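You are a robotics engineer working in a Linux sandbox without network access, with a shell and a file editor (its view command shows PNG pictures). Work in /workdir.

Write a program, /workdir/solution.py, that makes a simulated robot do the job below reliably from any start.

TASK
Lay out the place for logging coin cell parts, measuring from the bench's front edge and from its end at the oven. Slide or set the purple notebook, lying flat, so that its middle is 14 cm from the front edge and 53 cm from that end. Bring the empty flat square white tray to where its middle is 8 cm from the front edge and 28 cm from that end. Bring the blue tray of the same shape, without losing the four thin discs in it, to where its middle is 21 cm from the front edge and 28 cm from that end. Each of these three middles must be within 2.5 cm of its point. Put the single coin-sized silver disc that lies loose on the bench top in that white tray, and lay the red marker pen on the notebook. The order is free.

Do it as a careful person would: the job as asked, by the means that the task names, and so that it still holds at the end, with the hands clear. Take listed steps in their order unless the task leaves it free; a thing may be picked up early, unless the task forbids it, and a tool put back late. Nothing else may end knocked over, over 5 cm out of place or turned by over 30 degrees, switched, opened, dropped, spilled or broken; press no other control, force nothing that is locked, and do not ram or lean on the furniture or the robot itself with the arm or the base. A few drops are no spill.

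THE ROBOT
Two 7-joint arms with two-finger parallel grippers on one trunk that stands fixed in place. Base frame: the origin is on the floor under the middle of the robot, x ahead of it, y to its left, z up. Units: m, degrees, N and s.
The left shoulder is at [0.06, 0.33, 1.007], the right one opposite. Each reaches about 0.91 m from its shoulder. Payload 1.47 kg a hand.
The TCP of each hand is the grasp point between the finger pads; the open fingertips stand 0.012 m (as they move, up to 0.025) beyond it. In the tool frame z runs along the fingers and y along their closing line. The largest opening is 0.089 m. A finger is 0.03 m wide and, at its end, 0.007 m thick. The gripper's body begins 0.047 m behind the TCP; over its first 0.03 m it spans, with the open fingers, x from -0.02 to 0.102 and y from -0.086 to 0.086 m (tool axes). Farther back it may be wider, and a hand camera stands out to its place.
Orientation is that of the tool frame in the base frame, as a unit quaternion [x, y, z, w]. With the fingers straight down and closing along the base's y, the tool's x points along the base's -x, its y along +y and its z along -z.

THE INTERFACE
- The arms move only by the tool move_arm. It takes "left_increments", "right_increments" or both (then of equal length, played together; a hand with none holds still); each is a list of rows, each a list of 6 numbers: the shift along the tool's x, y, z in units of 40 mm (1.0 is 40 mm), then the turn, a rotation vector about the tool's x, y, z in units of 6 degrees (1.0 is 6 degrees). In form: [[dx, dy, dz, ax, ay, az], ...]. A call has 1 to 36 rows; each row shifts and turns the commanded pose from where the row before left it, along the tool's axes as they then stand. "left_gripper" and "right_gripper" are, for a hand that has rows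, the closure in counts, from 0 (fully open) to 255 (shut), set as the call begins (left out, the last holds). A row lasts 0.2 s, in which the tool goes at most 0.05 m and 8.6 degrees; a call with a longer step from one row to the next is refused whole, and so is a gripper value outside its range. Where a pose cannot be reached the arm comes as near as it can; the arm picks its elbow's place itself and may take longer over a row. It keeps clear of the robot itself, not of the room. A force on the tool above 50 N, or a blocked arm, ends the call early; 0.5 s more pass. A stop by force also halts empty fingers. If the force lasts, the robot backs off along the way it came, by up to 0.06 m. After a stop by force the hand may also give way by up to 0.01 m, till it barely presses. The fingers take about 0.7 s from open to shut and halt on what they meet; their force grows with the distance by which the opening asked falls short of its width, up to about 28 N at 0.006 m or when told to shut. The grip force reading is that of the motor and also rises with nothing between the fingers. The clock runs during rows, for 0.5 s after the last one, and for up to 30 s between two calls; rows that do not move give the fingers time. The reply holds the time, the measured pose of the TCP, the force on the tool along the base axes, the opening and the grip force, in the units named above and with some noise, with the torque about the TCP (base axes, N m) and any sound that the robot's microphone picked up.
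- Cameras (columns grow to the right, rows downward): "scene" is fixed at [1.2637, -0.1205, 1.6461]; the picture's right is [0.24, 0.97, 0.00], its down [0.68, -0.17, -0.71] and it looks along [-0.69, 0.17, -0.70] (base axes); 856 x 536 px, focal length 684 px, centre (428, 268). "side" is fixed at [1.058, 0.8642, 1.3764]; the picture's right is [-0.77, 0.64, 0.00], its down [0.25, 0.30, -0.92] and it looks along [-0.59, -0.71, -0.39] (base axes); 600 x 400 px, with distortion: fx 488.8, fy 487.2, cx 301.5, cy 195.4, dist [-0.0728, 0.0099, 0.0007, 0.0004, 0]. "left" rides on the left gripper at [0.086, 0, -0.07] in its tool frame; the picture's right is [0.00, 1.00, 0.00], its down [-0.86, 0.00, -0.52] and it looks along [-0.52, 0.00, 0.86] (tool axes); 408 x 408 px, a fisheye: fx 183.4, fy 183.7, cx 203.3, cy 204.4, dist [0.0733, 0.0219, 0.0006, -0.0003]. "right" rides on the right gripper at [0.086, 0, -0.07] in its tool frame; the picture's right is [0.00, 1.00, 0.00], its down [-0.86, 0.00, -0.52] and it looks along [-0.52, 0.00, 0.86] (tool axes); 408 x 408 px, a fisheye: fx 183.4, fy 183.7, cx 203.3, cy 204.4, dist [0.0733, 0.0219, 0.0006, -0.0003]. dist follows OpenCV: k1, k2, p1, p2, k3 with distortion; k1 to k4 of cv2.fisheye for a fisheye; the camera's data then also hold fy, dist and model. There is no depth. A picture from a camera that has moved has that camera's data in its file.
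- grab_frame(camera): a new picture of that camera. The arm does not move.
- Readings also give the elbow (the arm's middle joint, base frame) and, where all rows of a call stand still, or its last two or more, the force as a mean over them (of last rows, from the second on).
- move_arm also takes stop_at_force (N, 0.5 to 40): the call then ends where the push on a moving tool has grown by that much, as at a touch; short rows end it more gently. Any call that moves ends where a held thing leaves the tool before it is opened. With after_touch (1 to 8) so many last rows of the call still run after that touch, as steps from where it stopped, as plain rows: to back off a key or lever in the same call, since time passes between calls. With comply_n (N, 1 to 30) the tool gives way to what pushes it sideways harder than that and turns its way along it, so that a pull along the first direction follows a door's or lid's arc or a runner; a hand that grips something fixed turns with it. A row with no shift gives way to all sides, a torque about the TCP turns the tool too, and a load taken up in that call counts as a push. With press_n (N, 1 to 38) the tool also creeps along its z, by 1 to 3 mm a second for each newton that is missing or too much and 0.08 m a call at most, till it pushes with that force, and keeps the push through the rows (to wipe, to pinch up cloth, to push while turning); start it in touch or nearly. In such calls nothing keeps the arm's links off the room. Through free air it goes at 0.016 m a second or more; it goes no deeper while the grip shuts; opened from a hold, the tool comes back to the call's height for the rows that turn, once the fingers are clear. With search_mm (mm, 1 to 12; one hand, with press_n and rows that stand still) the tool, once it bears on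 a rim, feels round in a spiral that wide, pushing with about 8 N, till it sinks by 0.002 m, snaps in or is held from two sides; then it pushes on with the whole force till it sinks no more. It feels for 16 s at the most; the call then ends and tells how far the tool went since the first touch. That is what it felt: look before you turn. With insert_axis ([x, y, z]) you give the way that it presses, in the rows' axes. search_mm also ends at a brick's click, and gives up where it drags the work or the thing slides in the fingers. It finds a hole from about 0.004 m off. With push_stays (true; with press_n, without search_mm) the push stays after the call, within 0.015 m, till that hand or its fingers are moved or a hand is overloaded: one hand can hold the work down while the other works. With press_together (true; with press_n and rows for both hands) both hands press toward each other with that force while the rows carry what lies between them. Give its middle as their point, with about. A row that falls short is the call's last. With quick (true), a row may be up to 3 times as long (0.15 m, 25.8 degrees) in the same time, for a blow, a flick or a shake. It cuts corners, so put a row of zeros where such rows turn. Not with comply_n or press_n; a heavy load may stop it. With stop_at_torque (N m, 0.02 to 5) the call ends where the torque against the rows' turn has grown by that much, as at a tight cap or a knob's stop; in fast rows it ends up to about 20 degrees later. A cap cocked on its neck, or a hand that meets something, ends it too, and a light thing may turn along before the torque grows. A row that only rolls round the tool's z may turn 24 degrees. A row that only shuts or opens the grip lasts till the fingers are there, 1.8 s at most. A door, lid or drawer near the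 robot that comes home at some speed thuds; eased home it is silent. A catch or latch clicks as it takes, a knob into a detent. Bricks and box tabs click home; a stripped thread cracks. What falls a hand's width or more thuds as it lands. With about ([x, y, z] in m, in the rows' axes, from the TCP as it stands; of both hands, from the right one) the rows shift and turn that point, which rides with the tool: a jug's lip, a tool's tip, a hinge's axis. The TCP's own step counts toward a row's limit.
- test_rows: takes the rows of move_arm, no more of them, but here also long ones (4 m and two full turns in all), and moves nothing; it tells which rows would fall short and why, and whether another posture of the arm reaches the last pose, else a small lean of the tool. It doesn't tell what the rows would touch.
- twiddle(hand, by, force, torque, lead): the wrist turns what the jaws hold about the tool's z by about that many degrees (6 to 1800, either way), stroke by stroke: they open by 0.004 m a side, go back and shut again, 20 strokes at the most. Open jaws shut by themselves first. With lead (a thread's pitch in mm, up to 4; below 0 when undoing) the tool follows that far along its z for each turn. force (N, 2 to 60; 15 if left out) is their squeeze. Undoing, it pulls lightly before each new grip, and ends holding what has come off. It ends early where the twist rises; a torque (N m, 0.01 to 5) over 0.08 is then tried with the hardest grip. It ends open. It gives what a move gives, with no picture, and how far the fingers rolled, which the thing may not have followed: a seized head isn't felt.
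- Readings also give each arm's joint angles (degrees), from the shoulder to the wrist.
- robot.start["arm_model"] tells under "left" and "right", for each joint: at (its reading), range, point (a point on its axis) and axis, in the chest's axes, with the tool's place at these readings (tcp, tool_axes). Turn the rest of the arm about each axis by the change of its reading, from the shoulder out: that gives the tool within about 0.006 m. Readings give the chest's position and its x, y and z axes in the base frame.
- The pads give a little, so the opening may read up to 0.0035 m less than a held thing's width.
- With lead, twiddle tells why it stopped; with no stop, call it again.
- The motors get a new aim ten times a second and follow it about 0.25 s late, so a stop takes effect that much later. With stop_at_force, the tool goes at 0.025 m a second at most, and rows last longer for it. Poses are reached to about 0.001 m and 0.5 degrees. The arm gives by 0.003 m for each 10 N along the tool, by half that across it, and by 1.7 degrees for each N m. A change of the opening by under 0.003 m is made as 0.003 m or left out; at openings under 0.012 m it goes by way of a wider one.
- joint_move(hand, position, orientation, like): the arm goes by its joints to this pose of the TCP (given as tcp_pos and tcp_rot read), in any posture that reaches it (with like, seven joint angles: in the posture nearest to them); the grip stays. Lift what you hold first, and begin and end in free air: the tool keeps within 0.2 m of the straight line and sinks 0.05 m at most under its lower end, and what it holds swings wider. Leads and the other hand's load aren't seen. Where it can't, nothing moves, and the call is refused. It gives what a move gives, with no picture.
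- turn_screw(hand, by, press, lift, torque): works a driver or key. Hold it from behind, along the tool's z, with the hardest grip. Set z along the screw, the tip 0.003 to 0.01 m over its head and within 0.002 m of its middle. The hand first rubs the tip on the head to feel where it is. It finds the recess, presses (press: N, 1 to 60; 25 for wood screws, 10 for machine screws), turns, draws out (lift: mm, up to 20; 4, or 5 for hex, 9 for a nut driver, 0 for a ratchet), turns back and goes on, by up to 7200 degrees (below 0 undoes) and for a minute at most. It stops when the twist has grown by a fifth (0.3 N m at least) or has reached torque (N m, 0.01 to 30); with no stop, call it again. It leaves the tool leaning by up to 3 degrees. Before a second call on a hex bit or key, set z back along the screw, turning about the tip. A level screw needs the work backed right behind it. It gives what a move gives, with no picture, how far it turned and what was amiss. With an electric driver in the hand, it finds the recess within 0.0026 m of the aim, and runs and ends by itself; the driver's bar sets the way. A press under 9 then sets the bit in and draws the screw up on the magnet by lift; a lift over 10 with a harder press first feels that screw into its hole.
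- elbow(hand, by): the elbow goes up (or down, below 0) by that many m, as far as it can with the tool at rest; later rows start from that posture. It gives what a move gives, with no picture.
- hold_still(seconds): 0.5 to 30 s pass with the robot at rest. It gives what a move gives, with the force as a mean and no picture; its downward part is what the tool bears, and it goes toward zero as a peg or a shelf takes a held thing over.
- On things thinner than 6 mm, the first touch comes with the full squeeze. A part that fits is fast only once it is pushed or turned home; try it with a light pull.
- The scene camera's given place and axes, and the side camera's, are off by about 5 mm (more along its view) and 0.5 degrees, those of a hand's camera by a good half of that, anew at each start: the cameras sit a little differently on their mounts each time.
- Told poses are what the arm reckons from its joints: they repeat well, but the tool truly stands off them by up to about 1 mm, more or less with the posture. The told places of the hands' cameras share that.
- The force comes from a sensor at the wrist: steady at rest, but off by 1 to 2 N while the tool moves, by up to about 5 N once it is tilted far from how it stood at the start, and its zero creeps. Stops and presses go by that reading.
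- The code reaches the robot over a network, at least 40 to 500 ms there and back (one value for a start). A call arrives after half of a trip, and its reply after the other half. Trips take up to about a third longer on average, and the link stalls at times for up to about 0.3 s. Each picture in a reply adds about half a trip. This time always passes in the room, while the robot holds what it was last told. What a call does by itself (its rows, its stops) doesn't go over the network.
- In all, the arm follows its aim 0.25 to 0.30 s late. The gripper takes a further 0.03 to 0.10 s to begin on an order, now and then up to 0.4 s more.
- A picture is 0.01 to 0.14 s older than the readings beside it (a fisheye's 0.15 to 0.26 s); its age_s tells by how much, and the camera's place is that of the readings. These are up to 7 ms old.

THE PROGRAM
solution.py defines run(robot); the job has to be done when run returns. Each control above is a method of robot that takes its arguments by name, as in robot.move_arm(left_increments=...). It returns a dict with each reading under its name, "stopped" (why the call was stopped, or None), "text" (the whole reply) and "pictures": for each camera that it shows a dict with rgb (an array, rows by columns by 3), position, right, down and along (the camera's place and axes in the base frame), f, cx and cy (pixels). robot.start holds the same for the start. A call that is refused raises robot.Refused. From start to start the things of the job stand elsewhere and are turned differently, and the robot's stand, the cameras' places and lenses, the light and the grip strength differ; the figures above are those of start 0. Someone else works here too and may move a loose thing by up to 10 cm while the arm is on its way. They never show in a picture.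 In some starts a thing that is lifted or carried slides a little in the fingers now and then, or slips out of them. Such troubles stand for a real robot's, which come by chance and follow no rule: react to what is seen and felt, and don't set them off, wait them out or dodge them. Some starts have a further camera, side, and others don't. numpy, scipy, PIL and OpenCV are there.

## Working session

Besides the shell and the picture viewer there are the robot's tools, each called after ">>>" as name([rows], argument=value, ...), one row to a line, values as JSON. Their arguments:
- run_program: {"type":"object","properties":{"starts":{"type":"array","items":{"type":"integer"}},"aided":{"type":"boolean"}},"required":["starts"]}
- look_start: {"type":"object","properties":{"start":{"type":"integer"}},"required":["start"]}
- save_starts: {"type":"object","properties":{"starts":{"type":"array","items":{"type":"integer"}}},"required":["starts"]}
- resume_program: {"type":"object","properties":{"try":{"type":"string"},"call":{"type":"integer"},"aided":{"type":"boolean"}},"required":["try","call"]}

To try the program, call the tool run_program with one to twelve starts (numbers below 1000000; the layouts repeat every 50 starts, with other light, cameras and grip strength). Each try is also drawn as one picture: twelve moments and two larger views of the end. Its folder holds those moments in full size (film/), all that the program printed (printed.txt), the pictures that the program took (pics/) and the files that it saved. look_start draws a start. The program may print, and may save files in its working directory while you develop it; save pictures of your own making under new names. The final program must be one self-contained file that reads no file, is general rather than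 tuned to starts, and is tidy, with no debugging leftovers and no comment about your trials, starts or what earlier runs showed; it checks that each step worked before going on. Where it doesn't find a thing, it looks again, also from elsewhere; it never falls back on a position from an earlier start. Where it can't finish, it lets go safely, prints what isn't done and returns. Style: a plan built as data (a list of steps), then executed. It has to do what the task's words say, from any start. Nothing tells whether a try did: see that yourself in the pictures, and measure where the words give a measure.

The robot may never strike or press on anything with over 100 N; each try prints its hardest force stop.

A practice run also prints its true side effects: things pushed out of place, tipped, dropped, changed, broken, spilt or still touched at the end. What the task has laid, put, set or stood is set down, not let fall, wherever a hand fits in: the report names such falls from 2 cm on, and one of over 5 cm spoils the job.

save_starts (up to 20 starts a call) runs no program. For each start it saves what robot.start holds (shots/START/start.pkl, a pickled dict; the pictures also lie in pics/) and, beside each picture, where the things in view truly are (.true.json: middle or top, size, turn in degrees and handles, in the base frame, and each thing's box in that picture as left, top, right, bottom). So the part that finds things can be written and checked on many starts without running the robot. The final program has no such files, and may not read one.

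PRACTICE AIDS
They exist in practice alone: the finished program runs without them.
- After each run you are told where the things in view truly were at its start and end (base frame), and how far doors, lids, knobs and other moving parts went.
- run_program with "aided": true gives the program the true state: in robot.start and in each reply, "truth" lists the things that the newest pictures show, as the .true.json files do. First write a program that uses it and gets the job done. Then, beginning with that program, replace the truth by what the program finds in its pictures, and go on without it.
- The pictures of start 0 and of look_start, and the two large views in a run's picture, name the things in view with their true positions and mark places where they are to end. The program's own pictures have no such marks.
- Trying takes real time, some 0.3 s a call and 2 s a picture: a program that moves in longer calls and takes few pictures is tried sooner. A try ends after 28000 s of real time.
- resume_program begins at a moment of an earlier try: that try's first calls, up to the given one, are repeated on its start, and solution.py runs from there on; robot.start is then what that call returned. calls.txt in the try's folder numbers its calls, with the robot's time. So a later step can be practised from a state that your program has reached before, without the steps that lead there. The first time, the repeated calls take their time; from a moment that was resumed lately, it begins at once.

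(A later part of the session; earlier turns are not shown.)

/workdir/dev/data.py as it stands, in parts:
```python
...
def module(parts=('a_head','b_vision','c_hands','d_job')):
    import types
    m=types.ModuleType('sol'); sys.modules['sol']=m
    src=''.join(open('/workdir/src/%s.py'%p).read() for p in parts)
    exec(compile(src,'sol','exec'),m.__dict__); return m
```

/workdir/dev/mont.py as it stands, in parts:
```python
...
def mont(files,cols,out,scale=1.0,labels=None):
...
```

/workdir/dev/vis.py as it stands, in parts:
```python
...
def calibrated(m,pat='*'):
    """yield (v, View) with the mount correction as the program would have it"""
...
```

```bash
cd /workdir && cat src/c_hands.py; cat dev/build.sh dev/hook.py; ls runs dev
```

```text
# ---------------------------------------------------------------- hands

FULL_OPENING = 0.0888
OPENING_PER_COUNT = 0.00035
FINGER_WIDTH, FINGER_THICKNESS = 0.030, 0.010
HEEL = np.array([-FINGER_WIDTH / 2, 0.0, 0.025])   # fingertip edge away from the camera, tool axes
CAMERA = np.array([0.086, 0.0, -0.07])
BODY = np.array([[0.102, 0.025, -0.047], [0.102, -0.025, -0.047], [0.02, 0.086, -0.047],
                 [0.02, -0.086, -0.047], [-0.02, 0.086, -0.047], [-0.02, -0.086, -0.047],
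                 [-0.06, 0.0, -0.08]])             # the gripper's outermost low points
SHOULDERS = {"left": np.array([0.06, 0.33, 1.007]), "right": np.array([0.06, -0.33, 1.007])}
WRIST_BACK, WRIST_OFFSET = 0.247, 0.076            # from the TCP to the wrist's centre
WRIST_REACH = (0.30, 0.628)                        # of that centre from the shoulder
WRIST_TURN = 130                                   # of the hand from the arm's bearing
LEANS = (0, 10, 15, 20, 25, 30, 35, 40)


def finger_parts(opening):
    """Corners of the blade and of the linkage of one finger, in the tool's axes, with some margin."""
    y, z = opening / 2, np.interp(opening, [0.04, 0.068, FULL_OPENING], [0.025, 0.019, 0.012])
    blade = [(y - 0.002, z + 0.002), (y + 0.010, z + 0.002), (y - 0.002, z - 0.045), (y + 0.018, z - 0.045)]
    linkage = [(y - 0.002, z - 0.040), (y + 0.028, z - 0.036), (0.035, -0.06), (0.09, -0.06)]
    return [np.array([(x, *corner) for corner in part for x in (-half, half)])
            for part, half in ((blade, 0.017), (linkage, 0.021))]


@dataclass(frozen=True, eq=False)
class Stance:
    """A pose of a hand whose fingers point down and close along a level line.

    The camera side looks along `facing`. The fingers lean that way by `lean`, which lengthens
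    the reach and lifts the camera. `heel` is then the lowest point of the fingers.
    """
    heel: np.ndarray
    facing: float
    lean: float

    @classmethod
    def gripping(cls, xy, z, facing, lean, depth=0.0):
        """With the middle of the pads' contact, `depth` over the tips, above xy."""
        slope = np.tan(np.radians(lean))
        back = min(FINGER_WIDTH, depth * (1 / slope - slope)) / 2 if lean else FINGER_WIDTH / 2
        return cls(np.append(xy - back * unit(facing), z), facing, lean)

    @property
    def axes(self):
        (cf, sf), (cl, sl) = unit(self.facing), unit(self.lean)
        return np.array([[cf * cl, sf, cf * sl], [sf * cl, -cf, sf * sl], [sl, 0.0, -cl]])

    @property
    def tcp(self):
        return self.heel - self.axes @ HEEL

    def at_height(self, z):
        return replace(self, heel=np.append(self.heel[:2], z))

    def towards(self, other, t):
        return Stance(self.heel + t * (other.heel - self.heel),
                      self.facing + t * (other.facing - self.facing), self.lean + t * (other.lean - self.lean))

    def fingers(self, opening):
        """Points on the ground plan of both fingers."""
        across = np.array([0, FINGER_THICKNESS]) + opening / 2
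        points = list(product(np.linspace(-0.003, FINGER_WIDTH, 4), [*across, *-across]))
        return self.heel[:2] + turned(points, self.facing)

    def intrusion(self, bench):
        """How far the gripper's body reaches into the equipment behind the free strip."""
        points = self.tcp + BODY @ self.axes.T
        depth, height = bench.measure(points[:, :2])[:, 0], points[:, 2] - bench.z
        low = np.minimum(depth - STRIP_DEPTH, LOW_GEAR[1] - height)
        return float(max(np.maximum(low, depth - LOW_GEAR[0]).max(), 0.0))


class Hand:
    """One arm with its gripper and camera."""

    def __init__(self, robot, side):
        self.robot, self.side = robot, side
        self.shoulder = SHOULDERS[side]
        self.reading = robot.start
        self.aim = self.measured()
        self.holding = None
        self.home = Stance(self.shoulder + [0.36, 0.0, 0.05], 0.0, 0.0)
        self.mount, self.mount_clarity = np.zeros(3), 0.55
        if side in robot.start["pictures"]:
            self.view(robot.start["pictures"][side])

    def measured(self):
        axes = Rotation.from_quat(self.reading[f"{self.side}_tcp_rot"]).as_matrix()
        return np.array(self.reading[f"{self.side}_tcp_pos"]), axes

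    @property
    def opening(self):
        return self.reading[f"{self.side}_grip_width"]

    @property
    def stance(self):
        tcp, axes = self.aim
        lean = float(np.degrees(np.arcsin(axes[2, 0])))
        return Stance(tcp + axes @ HEEL, self.facing_near(tcp[:2], bearing(axes[:2, 0])), lean)

    def bearing_of(self, xy):
        return bearing(xy - self.shoulder[:2])

    def facing_near(self, xy, facing):
        """The same facing, counted from the arm's bearing, round which the wrist can turn."""
        return self.bearing_of(xy) + wrap(facing - self.bearing_of(xy))

    def reaches(self, stance):
        fingers = stance.axes[:, 2]
        wrist = stance.tcp - WRIST_BACK * fingers - self.shoulder
        along = wrist @ fingers
        stretch = np.hypot(along, np.linalg.norm(wrist - along * fingers) - WRIST_OFFSET)
        turn = abs(stance.facing - self.bearing_of(stance.heel[:2]))
        return WRIST_REACH[0] < stretch < WRIST_REACH[1] and turn <= WRIST_TURN

    def unfold(self):
        """Go home in the elbow-up posture, in which every joint has room both ways."""
        self.reading = self.robot.joint_move(
            hand=self.side, position=self.home.tcp.tolist(), like=[0, 0, 0, 100, 0, 80, 0],
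            orientation=Rotation.from_matrix(self.home.axes).as_quat().tolist())
        self.aim = self.measured()

    def _rows(self, stances, speed):
        """Rows of move_arm through the stances, and the pose that they end in."""
        stride, swing = 0.2 * speed, min(8.0, 50 * speed + 1)
        (tcp, axes), last, rows = self.aim, self.stance, []
        for stance in stances:
            turn = np.hypot(stance.facing - last.facing, stance.lean - last.lean)
            way = distance(stance.heel, last.heel) + np.radians(turn) * np.linalg.norm(HEEL)
            n = int(max(way / stride, turn / swing)) + 1
            for between in (last.towards(stance, (i + 1) / n) for i in range(n)):
                shift = axes.T @ (between.tcp - tcp) / 0.04
                spin = Rotation.from_matrix(axes.T @ between.axes).as_rotvec(degrees=True) / 6
                rows.append([*shift.tolist(), *spin.tolist()])
                tcp, axes = between.tcp, between.axes
            last = stance
        return rows, (tcp, axes)

    def _play(self, stances, speed, **options):
        """Move through the stances; tell why the move was stopped, if it was."""
        rows, end = self._rows(stances, speed)
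        for i in range(0, len(rows), 36):
            self.reading = self.robot.move_arm(**{f"{self.side}_increments": rows[i:i + 36]}, **options)
            if self.reading["stopped"]:
                break
        arrived = not self.reading["stopped"] and distance(self.measured()[0], end[0]) < 0.004
        self.aim = end if arrived and "press_n" not in options else self.measured()
        return self.reading["stopped"]

    def go(self, *stances, speed=0.2):
        """Move through free air, and make sure of the arrival and of what is held."""
        for _ in range(3):
            stopped = self._play(stances, speed)
            self.check_hold()
            if distance(self.measured()[0], stances[-1].tcp) < 0.005:
                return
            if stopped and ("force" in stopped or "blocked" in stopped):
                break
            stances = stances[-1:]
        raise Trouble(f"the {self.side} hand did not get where it was sent ({stopped})")

    def lower(self, z, force=3.0):
        """Go down slowly to z or to a touch; tell whether it touched."""
        stopped = self._play([self.stance.at_height(z)], 0.015, stop_at_force=force)
        self.check_hold()
        return bool(stopped)

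    def rise(self, z):
        if self.stance.heel[2] < z - 0.002:
            self.go(self.stance.at_height(z), speed=0.1)

    def drag(self, stances, force):
        """Press down and move through the stances."""
        self._play([self.stance] * 3, 0.05, press_n=force)
        z = self.stance.heel[2]
        self._play([stance.at_height(z) for stance in stances], 0.05, press_n=force)

    def open_to(self, opening):
        self.holding = None
        if abs(self.opening - opening) > 0.002:
            self._set_gripper(round((FULL_OPENING - opening) / OPENING_PER_COUNT))

    def close_on(self, grip):
        self._set_gripper(255)
        self.holding = grip
        self.check_hold()

    def check_hold(self):
        if self.holding and not self.holding.held[0] <= self.opening <= self.holding.held[1]:
            raise Trouble(f"the {self.side} hand has no proper hold (opening {self.opening:.4f} m)")

    def _set_gripper(self, counts):
        self.reading = self.robot.move_arm(
            **{f"{self.side}_increments": [[0.0] * 6], f"{self.side}_gripper": int(counts)})

    def view(self, picture=None):
        """A picture of this hand's camera, whose mount is gauged by the clearest sight of the fingers."""
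        view = View(picture or self.robot.grab_frame(camera=self.side)["pictures"][self.side], on_hand=True)
        tcp, axes = self.measured()
        if self.opening > FULL_OPENING - 0.001:
            offset, clarity = mount_offset(view, tcp, axes)
            if clarity > self.mount_clarity:
                self.mount, self.mount_clarity = offset, clarity
        view.origin += axes @ self.mount
        for part, side in product(finger_parts(self.opening), (-1, 1)):
            view.hide(tcp + (part * (1, side, 1)) @ axes.T)
        return view

    def stance_to_see(self, xy, z):
        """A stance with the camera at height z, as nearly over xy as the arm can bring it."""
        facing = self.bearing_of(xy)
        for beyond, lean in product(sorted(np.arange(-0.5, 0.2, 0.02), key=lambda b: abs(b - 0.025)), (15, 25, 35)):
            stance = Stance(np.append(xy + beyond * unit(facing), z), facing, lean)
            stance = replace(stance, heel=stance.heel + stance.axes @ (HEEL - CAMERA))
            if self.reaches(stance):
                return stance
        raise Trouble(f"the {self.side} hand cannot get a view of that place")


#!/bin/bash
cd /workdir
case $1 in
dev) cat src/a_head.py src/b_vision.py src/c_hands.py src/d_job.py dev/hook.py > solution.py;;
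final) cat src/a_head.py src/b_vision.py src/c_hands.py src/d_job.py > solution.py;;
esac
python3 -c "import ast;ast.parse(open('solution.py').read())" && wc -l solution.py


# ======== development hook (not part of the final program)
import pickle as _pickle, time as _time
_run = run
_LOG = []
_print = print
def print(*a):
    _LOG.append(' '.join(str(x) for x in a))
    if not str(a[0]).startswith(('   ', 'STEP')): _print(*a)
class _Spy:
    def __init__(s, robot):
        s._r = robot; s.start = robot.start; s.Refused = robot.Refused; s.truth = robot.start.get('truth'); s.n = 0
        s.st = dict(robot.start); s.T = {}; s.shown = set(); s.note(s.truth)
    def note(s, truth):
        if not truth: return
        trays = [t for t in truth if t['name'] == 'cell parts tray']
        for t in truth:
            k = {'notebook': NOTEBOOK, 'marker pen': PEN, 'coin cell can': DISC, 'front strip of the bench': 'bench'}.get(t['name'])
            if k: s.put(k, t)
        if len(trays) == 2:
            s.put(WHITE_TRAY, trays[0]); s.put(BLUE_TRAY, trays[1])
        elif trays and WHITE_TRAY in s.T:
            s.put(min((WHITE_TRAY, BLUE_TRAY), key=lambda k: distance(s.T[k]['centre'], trays[0]['centre'])), trays[0])
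    def put(s, k, t):
        if k in s.T and 'centre' in t and (distance(s.T[k]['centre'], t['centre']) > 0.003 or abs(s.T[k]['tilt'] - t['tilt']) > 2):
            print('      TRUE %s now %s yaw %s tilt %s (was %s yaw %s)' % (k, t['centre'], t['yaw'], t['tilt'], s.T[k]['centre'], s.T[k]['yaw']))
        s.T[k] = t; s.shown.add(k)
    def __getattr__(s, name):
        f = getattr(s._r, name)
        def call(**kw):
            rep = f(**kw); s.n += 1; s.shown = set()
            s.st.update({k: v for k, v in rep.items() if k not in ('pictures', 'truth')})
            s.truth = rep.get('truth'); s.note(s.truth)
            if name in ('move_arm', 'joint_move'):
                h = kw.get('hand') or ('left' if 'left_increments' in kw else 'right')
                extra = {k: v for k, v in kw.items() if 'increments' not in k and k not in ('hand', 'position', 'orientation', 'like')}
                odd = [l for l in rep['text'].split('\n') if not l.startswith(('time_s', 'left', 'right', 'chest', 'stopped'))]
                print('   #%d t%.1f %s %s n%d %s pos %s w %.4f F %s q %s %s %s' % (s.n, rep['time_s'], name[:5], h[0], len(kw.get(h + '_increments', [])), extra or '', rep[h + '_tcp_pos'], rep[h + '_grip_width'], rep[h + '_wrist_force'], [int(v) for v in rep[h + '_joint angles']], (rep['stopped'] or '')[14:90], odd or ''))
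            return rep
        return call
def _true_spot(k, t):
    return Spot(SHAPES[k], np.array(t['centre'][:2]), t['yaw'] + (90 if k == NOTEBOOK else 0), max(0.0, t['foot_top_z'][0] - 0.86))
def run(robot):
    global find_things, find_bench, count_thin_discs
    spy = _Spy(robot); log = []
    init, hview, attempt = View.__init__, Hand.view, Job.attempt
    real = find_things, find_bench, count_thin_discs
    def logged(self, picture, on_hand=False):
        init(self, picture, on_hand)
        self.allT = dict(spy.T); self.n = spy.n
        pic = dict(picture); pic['rgb'] = cv2.imencode('.png', picture['rgb'])[1]
        log.append(dict(picture=pic, hand=None, T=self.allT, shown=list(spy.shown), truth=spy.truth, n=spy.n))
    def hand_view(self, picture=None):
        v = hview(self, picture)
        log[-1].update(hand=(*self.measured(), self.opening), side=self.side, mount=self.mount, holding=self.holding is not None)
        return v
    def things(plan, seen):
        view = plan.view
        t0 = _time.process_time(); found = real[0](plan, seen)
        log[-1].setdefault('seen', {k: (s.xy, s.yaw, s.foot) for k, s in seen.items()})
        print('   #%d v%d sees' % (view.n, len(log) - 1), '; '.join('%s%s %s %.0f' % (k, '' if plan.is_close(s) else '~', np.round(s.xy, 3), s.yaw) + (' err %.1f' % (1000 * distance(s.xy, view.allT[k]['centre'][:2])) if k in view.allT else '') for k, s in found.items()), '(%.1fs)' % (_time.process_time() - t0))
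        return found
    def bench(view, z):
        b = real[1](view, z); print('   #%d bench' % view.n, b)
        return b
    def count(plan, tray):
        n = real[2](plan, tray); print('      thin', n); return n
    def told(self, step):
        print('STEP', step.thing); attempt(self, step)
    View.__init__, Hand.view, Job.attempt = logged, hand_view, told
    find_things, find_bench, count_thin_discs = things, bench, count
    try:
        _run(spy)
    finally:
        View.__init__, Hand.view, Job.attempt = init, hview, attempt
        find_things, find_bench, count_thin_discs = real
        _pickle.dump(log, open('views.pkl', 'wb')); open('log.txt', 'w').write('\n'.join(_LOG) + '\n')
dev:
build.sh
ctx.sh
data.py
evalv.py
hook.py
lib0.py
m1.png
m2.png
m3.png
mont.py
moves.py
summ.py
tips.py
vis.py

runs:
003_start0
004_start1
005_start1
006_start2
007_start2
008_start10
008_start12
008_start24
008_start3
008_start4
008_start5
008_start6
008_start7
008_start8
009_start3
010_start0
010_start1
010_start2
010_start7
```

```bash
cd /workdir && cut -c1-230 runs/010_start2/log.txt | sed 's/ q \[[^]]*\]//' | awk '/#10[0-9] /{f=1} f' | head -90; cat runs/010_start2/printed.txt | head -40
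```

```text
   #100 t175.3 move_ r n3  pos [0.649, -0.0316, 0.9065] w 0.0195 F [0.3, -0.4, -0.4]  
      TRUE silver disc now [0.613, -0.113, 0.883] yaw 4.0 tilt 0 (was [0.648, -0.03, 0.882] yaw 4.0)
   #101 t177.3 move_ r n6  pos [0.6133, -0.1139, 0.9074] w 0.0195 F [0.2, -0.5, -0.4]  
   #102 v26 sees blue tray~ [ 0.774 -0.222] -69 err 6.2; white tray [ 0.613 -0.122] 88 err 2.2 (0.1s)
      TRUE silver disc now [0.614, -0.112, 0.866] yaw 4.0 tilt 0 (was [0.613, -0.113, 0.883] yaw 4.0)
   #103 t180.3 move_ r n8 {'stop_at_force': 2.5} pos [0.6139, -0.1137, 0.8901] w 0.0195 F [0.2, -0.6, 0.1]  8 (right hand): the force on the tool changed by as much as was asked; the  
   #104 t181.5 move_ r n1 {'right_gripper': 168} pos [0.6137, -0.1146, 0.8901] w 0.0301 F [0.2, -0.5, -0.4]  
   #105 t182.9 move_ r n3  pos [0.613, -0.1141, 0.9402] w 0.0301 F [0.2, -0.5, -0.6]  
   #106 t184.5 move_ r n1 {'right_gripper': 0} pos [0.6133, -0.1143, 0.9403] w 0.0890 F [0.2, -0.6, -0.5]  
   #107 v27 sees blue tray~ [ 0.772 -0.219] -69 err 2.9; white tray [ 0.614 -0.118] 90 err 2.3; silver disc [ 0.616 -0.113] 0 err 2.4 (0.2s)
STEP blue tray
   #108 t187.2 move_ r n6  pos [0.7833, -0.2612, 0.9397] w 0.0890 F [0.2, -0.5, -0.7]  
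   #109 v28 sees blue tray [ 0.772 -0.219] -69 err 3.0 (0.1s)
      thin None
   #110 t189.1 move_ r n1 {'right_gripper': 179} pos [0.783, -0.2616, 0.9399] w 0.0262 F [0.4, -0.6, -0.2]  
   #111 t190.2 move_ r n1  pos [0.7833, -0.2594, 0.94] w 0.0262 F [0.3, -0.5, -0.3]  
   #112 t194.0 move_ r n15 {'stop_at_force': 3.0} pos [0.7835, -0.2588, 0.8957] w 0.0262 F [0.2, -0.8, 0.0]  
   #113 v29 sees blue tray [ 0.771 -0.22 ] -69 err 2.6 (0.1s)
      thin None
   #114 t195.7 move_ r n1 {'right_gripper': 255} pos [0.7836, -0.2589, 0.8959] w 0.0029 F [0.1, -0.8, -0.1]  
      TRUE blue tray now [0.771, -0.219, 0.874] yaw 111.0 tilt 0 (was [0.771, -0.219, 0.867] yaw 111.0)
   #115 t196.7 move_ r n1  pos [0.7833, -0.259, 0.9028] w 0.0029 F [0.1, -0.7, -0.6]  
      TRUE blue tray now [0.742, -0.121, 0.874] yaw 90.0 tilt 0 (was [0.771, -0.219, 0.874] yaw 111.0)
   #116 t199.9 move_ r n8  pos [0.7394, -0.1621, 0.9027] w 0.0029 F [0.2, -0.7, -0.5]  
   #117 v30 sees silver disc [ 0.756 -0.102] 0 err 142.8 (0.1s)
      TRUE blue tray now [0.742, -0.121, 0.867] yaw 90.0 tilt 0 (was [0.742, -0.121, 0.874] yaw 90.0)
   #118 t202.2 move_ r n5 {'stop_at_force': 2.5} pos [0.7394, -0.1626, 0.896] w 0.0029 F [0.2, -0.5, 0.0]  5 (right hand): the force on the tool changed by as much as was asked; the  
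   #119 t204.2 move_ r n1 {'right_gripper': 197} pos [0.7393, -0.1627, 0.8965] w 0.0198 F [0.1, -0.7, 0.0]  
   #120 t205.6 move_ r n3  pos [0.7396, -0.1621, 0.9393] w 0.0198 F [0.2, -0.7, -0.6]  
   #121 t207.2 move_ r n1 {'right_gripper': 0} pos [0.7399, -0.162, 0.9401] w 0.0890 F [0.2, -0.6, -0.2]  
   #122 v31 sees blue tray [ 0.743 -0.123] 90 err 2.0 (0.2s)
      thin None
STEP silver disc
   #123 t209.3 move_ r n3  pos [0.7134, -0.1154, 0.962] w 0.0890 F [0.1, -0.7, -0.3]  
   #124 v32 sees notebook~ [0.681 0.128] 1 err 9.5; blue tray [ 0.744 -0.122] 89 err 2.2; white tray [ 0.615 -0.121] 89 err 1.8; marker pen~ [0.681 0.129] 1 err 1.3; silver disc [ 0.618 -0.113] 0 err 3.7 (0.3s)
      thin 4
   #125 t211.8 move_ r n3  pos [0.6177, -0.1127, 0.9369] w 0.0890 F [0.1, -0.6, -0.2]  
   #126 v33 sees blue tray [ 0.744 -0.123] 90 err 2.3; white tray [ 0.615 -0.12 ] 90 err 1.7; silver disc [ 0.616 -0.113] 0 err 1.8 (0.2s)
      thin None
   #127 t214.1 move_ r n1 {'right_gripper': 254} pos [0.6179, -0.1125, 0.9368] w 0.0000 F [0.1, -0.7, -0.2]  
   #128 t215.2 move_ r n2  pos [0.616, -0.1128, 0.9089] w 0.0000 F [0.0, -0.6, -0.1]  
   #129 t217.6 move_ r n9 {'stop_at_force': 3.0} pos [0.6157, -0.1123, 0.8922] w 0.0000 F [0.2, -0.5, 0.7]  8 (right hand): the force on the tool changed by as much as was asked; the  
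   #130 t219.0 move_ r n3 {'press_n': 4.0} pos [0.6161, -0.1121, 0.892] w 0.0000 F [-0.9, -0.9, 4.4]  
      TRUE silver disc now [0.613, -0.037, 0.865] yaw 3.0 tilt 0 (was [0.615, -0.113, 0.865] yaw 4.0)
      TRUE white tray now [0.611, -0.044, 0.867] yaw -90.0 tilt 0 (was [0.614, -0.12, 0.867] yaw -90.0)
   #131 t221.4 move_ r n8 {'press_n': 4.0} pos [0.6143, -0.0358, 0.8921] w 0.0000 F [0.0, -1.6, 3.9]  
   #132 t222.8 move_ r n3  pos [0.6133, -0.0356, 0.9323] w 0.0000 F [0.3, -0.5, -0.3]  
   #133 t224.4 move_ r n1 {'right_gripper': 0} pos [0.6133, -0.0352, 0.9329] w 0.0890 F [0.1, -0.5, -0.2]  
   #134 t225.4 move_ r n1  pos [0.613, -0.0351, 0.9367] w 0.0890 F [0.0, -0.5, -0.2]  
   #135 t227.0 move_ r n4  pos [0.5741, -0.0561, 0.9619] w 0.0890 F [0.2, -0.6, -0.3]  
   #136 v34 sees notebook [0.68  0.136] 1 err 2.8; blue tray [ 0.745 -0.124] 90 err 4.4; white tray [ 0.613 -0.044] 90 err 2.1 (0.2s)
      thin 4
   #137 t228.9 move_ r n2  pos [0.5475, 0.0095, 0.9612] w 0.0890 F [0.3, -0.7, -0.2]  
   #138 v35 sees notebook [0.678 0.13 ] 0 err 5.6; blue tray~ [ 0.741 -0.114] -0 err 7.1; white tray [ 0.613 -0.045] -90 err 2.6; silver disc [ 0.614 -0.037] 0 err 2.5 (0.3s)
   #139 t231.2 move_ r n3  pos [0.6143, -0.0378, 0.9402] w 0.0890 F [0.2, -0.5, -0.5]  
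   #140 v36 sees blue tray [ 0.743 -0.122] 90 err 1.6; white tray [ 0.613 -0.043] 89 err 1.8; silver disc [ 0.616 -0.036] 0 err 3.6 (0.2s)
      thin 4
   #141 t233.4 move_ r n1 {'right_gripper': 139} pos [0.614, -0.0375, 0.9403] w 0.0406 F [0.2, -0.4, -0.3]  
   #142 t234.4 move_ r n1  pos [0.6156, -0.0353, 0.9404] w 0.0406 F [0.1, -0.5, -0.3]  
   #143 t238.6 move_ r n19 {'stop_at_force': 3.0} pos [0.6161, -0.0352, 0.8984] w 0.0406 F [0.1, -0.6, 0.3]  17 (right hand): the force on the tool changed by as much as was asked; the 
silver disc: the fingers met something on their way down
   #144 t239.8 move_ r n2  pos [0.6157, -0.0359, 0.9361] w 0.0406 F [0.1, -0.5, -0.7]  
   #145 t241.1 move_ r n1 {'right_gripper': 0} pos [0.6159, -0.036, 0.9362] w 0.0890 F [0.3, -0.4, -0.3]  
   #146 t242.5 move_ r n2  pos [0.5754, -0.0571, 0.9612] w 0.0890 F [0.5, -0.4, -0.1]  
   #147 v37 sees notebook [0.678 0.134] 1 err 2.3; blue tray [ 0.745 -0.123] 90 err 3.2; white tray [ 0.613 -0.044] 89 err 2.0 (0.2s)
      thin 4
   #148 t246.0 move_ r n9  pos [0.434, -0.331, 1.0817] w 0.0890 F [0.4, -0.2, -0.4]  
   #149 t248.6 move_ l n9  pos [0.5468, 0.0563, 0.9617] w 0.0890 F [-0.3, 0.3, 0.2]  
   #150 v38 sees notebook [0.676 0.13 ] 1 err 6.0; white tray [ 0.612 -0.045] 90 err 1.0; marker pen [0.682 0.126] 1 err 2.6; silver disc [ 0.613 -0.037] 0 err 0.9 (0.2s)
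STEP white tray
   #151 t252.0 move_ l n9  pos [0.4352, 0.3303, 1.0821] w 0.0890 F [-0.3, -0.2, 0.4]  
   #152 t254.6 move_ r n9  pos [0.6113, -0.0864, 0.9361] w 0.0890 F [0.4, -0.2, 0.1]  
   #153 v39 sees blue tray [ 0.743 -0.121] 89 err 1.5; white tray [ 0.613 -0.043] -90 err 2.4; silver disc [ 0.614 -0.037] 0 err 1.1 (0.2s)
      thin None
   #154 t256.9 move_ r n1 {'right_gripper': 179} pos [0.6106, -0.0862, 0.9352] w 0.0269 F [0.3, -0.5, -0.3]  
   #155 t257.9 move_ r n1  pos [0.6128, -0.0848, 0.9358] w 0.0269 F [0.3, -0.5, -0.3]  
   #156 t261.7 move_ r n15 {'stop_at_force': 3.0} pos [0.6129, -0.085, 0.8921] w 0.0269 F [0.3, -0.4, -0.1]  
   #157 v40 sees white tray [ 0.613 -0.044] 89 err 1.7; silver disc [ 0.614 -0.036] 0 err 1.2 (0.2s)
   #158 t263.6 move_ r n1 {'right_gripper': 255} pos [0.613, -0.0849, 0.8925] w 0.0029 F [0.4, -0.4, -0.1]  
      TRUE silver disc now [0.612, -0.036, 0.872] yaw 4.0 tilt 0 (was [0.613, -0.036, 0.866] yaw 4.0)
      TRUE white tray now [0.611, -0.044, 0.873] yaw -90.0 tilt 0 (was [0.611, -0.044, 0.867] yaw -90.0)
   #159 t264.6 move_ r n1  pos [0.6129, -0.085, 0.8992] w 0.0029 F [0.4, -0.5, -0.4]  
      TRUE silver disc now [0.612, -0.112, 0.872] yaw 3.0 tilt 0 (was [0.612, -0.036, 0.872] yaw 4.0)
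      TRUE white tray now [0.611, -0.12, 0.873] yaw -90.0 tilt 0 (was [0.611, -0.044, 0.873] yaw -90.0)
   #160 t266.4 move_ r n5  pos [0.6122, -0.1614, 0.8986] w 0.0029 F [0.2, -0.3, -0.4]  
   #161 v41 sees white tray [ 0.61  -0.114] 89 err 5.7; silver disc [ 0.609 -0.109] 0 err 5.6 (0.2s)
      TRUE silver disc now [0.613, -0.113, 0.866] yaw 3.0 tilt 0 (was [0.613, -0.113, 0.872] yaw 3.0)
      TRUE white tray now [0.611, -0.12, 0.867] yaw -90.0 tilt 0 (was [0.611, -0.12, 0.874] yaw -90.0)
   #162 t268.7 move_ r n5 {'stop_at_force': 2.5} pos [0.6128, -0.1615, 0.8927] w 0.0029 F [0.5, -0.4, 0.3]  5 (right hand): the force on the tool changed by as much as was asked; the  
   #163 t269.9 move_ r n1 {'right_gripper': 197} pos [0.6128, -0.1615, 0.8927] w 0.0198 F [0.5, -0.4, -0.2]  
silver disc: the fingers met something on their way down
Done: everything is in its place.
```

```bash
cd /workdir && cat dev/summ.py | head -40; ls runs/010_start2; cat dev/data.py; cat dev/mont.py; cat dev/vis.py | head -40
```

```text
import json,pickle,glob,os,sys
for s in sorted(int(os.path.basename(p)) for p in glob.glob('shots/*')):
    d=pickle.load(open(f'shots/{s}/start.pkl','rb'))
    T={}
    for f in glob.glob(f'shots/{s}/pics/*.true.json'):
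        for t in json.load(open(f))['things']:
            T[(t['name'],tuple(t.get('centre',t.get('top'))))]=t
    print('==',s,list(d['pictures']),'L',d['left_tcp_pos'],'R',d['right_tcp_pos'],'chest',d['chest position'],'scene',d['pictures']['scene']['position'],d['pictures']['scene']['along'],d['pictures']['scene']['f'])
    for k,t in T.items():
        if 'spacer' in k[0]: continue
        print('    ',k[0],k[1],t.get('size'),t.get('yaw'),{a:b for a,b in t.items() if a not in ('size','yaw','name','centre','top','box','tilt','foot_top_z')} or '')
calls.txt
film
film.png
log.txt
pics
printed.txt
solution.py
views.pkl
import pickle, glob, json, cv2, numpy as np, os, sys
sys.path.insert(0,'/workdir/dev')
from mont import mont
def load_run(path):
    L=pickle.load(open(path+'/views.pkl','rb'))
    for i,v in enumerate(L):
        v['picture']=dict(v['picture']); v['picture']['rgb']=cv2.imdecode(v['picture']['rgb'],1)
        v['id']='%s:%d'%(os.path.basename(path),i)
    return L
def runs(pat='*'):
    return sorted(os.path.dirname(p) for p in glob.glob('/workdir/runs/%s/views.pkl'%pat))
def module(parts=('a_head','b_vision','c_hands','d_job')):
    import types
    m=types.ModuleType('sol'); sys.modules['sol']=m
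    src=''.join(open('/workdir/src/%s.py'%p).read() for p in parts)
    exec(compile(src,'sol','exec'),m.__dict__); return m
import cv2,numpy as np,sys
def mont(files,cols,out,scale=1.0,labels=None):
    ims=[cv2.imread(f) if isinstance(f,str) else f for f in files]
    ims=[cv2.resize(i,None,fx=scale,fy=scale,interpolation=cv2.INTER_AREA if scale<1 else cv2.INTER_CUBIC) for i in ims]
    h=max(i.shape[0] for i in ims); w=max(i.shape[1] for i in ims)
    rows=(len(ims)+cols-1)//cols
    M=np.zeros((rows*h,cols*w,3),np.uint8)
    for k,i in enumerate(ims):
        r,c=divmod(k,cols); M[r*h:r*h+i.shape[0],c*w:c*w+i.shape[1]]=i
        if labels: cv2.putText(M,str(labels[k]),(c*w+5,r*h+20),0,0.6,(0,255,255),2)
    cv2.imwrite(out,M)
if __name__=='__main__':
    cam=sys.argv[1]; ss=eval(sys.argv[2]); cols=int(sys.argv[3]); sc=float(sys.argv[4])
    mont([f'shots/{s}/pics/000_{cam}.png' for s in ss],cols,sys.argv[5],sc,list(ss))
from data import *
def tspot(m,k,t):
    return m.Spot(m.SHAPES[k], np.array(t['centre'][:2]), t['yaw'] + (90 if k == m.NOTEBOOK else 0), max(0.0, t['foot_top_z'][0] - 0.86))
def tbench(m,T):
    top=T['bench']['top']; return m.Bench(np.array([top[0]-0.14,top[1]-1.05]),0.0,0.86)
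def grid(c,half,cell=0.001):
    a=np.arange(-half,half+1e-9,cell)
    return np.dstack(np.meshgrid(c[0]-a,c[1]-a,indexing='ij'))
def allviews(pat='*'):
    for r in runs(pat):
        for v in load_run(r):
            if 'bench' in v['T']: yield v
from scipy.spatial.transform import Rotation
def calibrated(m,pat='*'):
    """yield (v, View) with the mount correction as the program would have it"""
    for r in runs(pat):
        L=[v for v in load_run(r) if 'bench' in v['T']]
        best={}
        n=int(r.split('start')[-1])
        if os.path.exists(f'/workdir/shots/{n}/start.pkl'):
            st=pickle.load(open(f'/workdir/shots/{n}/start.pkl','rb'))
            for side in ('left','right'):
                best[side]=m.mount_offset(m.View(st['pictures'][side],True),np.array(st[side+'_tcp_pos']),Rotation.from_quat(st[side+'_tcp_rot']).as_matrix())
        for v in L:
            if v['hand'] is None: yield v,m.View(v['picture']); continue
            tcp,A,w=v['hand'][:3]; side=v['side'] if 'side' in v else SIDES(r,v)
            V=m.View(v['picture'],True)
            if 'mount' not in v:
                o=m.mount_offset(V,tcp,A)
                if side not in best or o[1]>best[side][1]: best[side]=o
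                v['mount']=best[side][0]; v['side']=side
            V.origin=V.origin+A@v['mount']
            for part in m.finger_parts(w):
                for s in (-1,1): V.hide(tcp+(part*(1,s,1))@A.T)
            if v['n']>0: yield v,V
_c={}
def SIDES(r,v):
    if r not in _c: _c[r]=[l.split() for l in open(r+'/log.txt') if l.startswith('   #') and (' move_ ' in l or ' joint ' in l)]
    return {'l':'left','r':'right'}[[p[3] for p in _c[r] if int(p[0][1:])<v['n']][-1]]
```

```bash
cd /workdir/dev && cat > /tmp/m.py <<'E'
import sys; sys.path.insert(0,'/workdir/dev')
from vis import *
m=module()
ims=[];lab=[]
for v,V in calibrated(m,'010_start2'):
    i=int(v['id'].split(':')[1])
    if i in (12,13,15,26,29,30,40,41) :
        im=v['picture']['rgb'][...,::-1].copy()
        c,_=cv2.findContours(V.free,cv2.RETR_LIST,cv2.CHAIN_APPROX_NONE)
        cv2.drawContours(im,c,-1,(0,255,0),1)
        ims.append(im); lab.append('%d w%.3f'%(i,v['hand'][2]))
mont(ims,4,'/workdir/dev/m1.png',1.0,lab)
E
python3 /tmp/m.py
```

```text
(no output)
```

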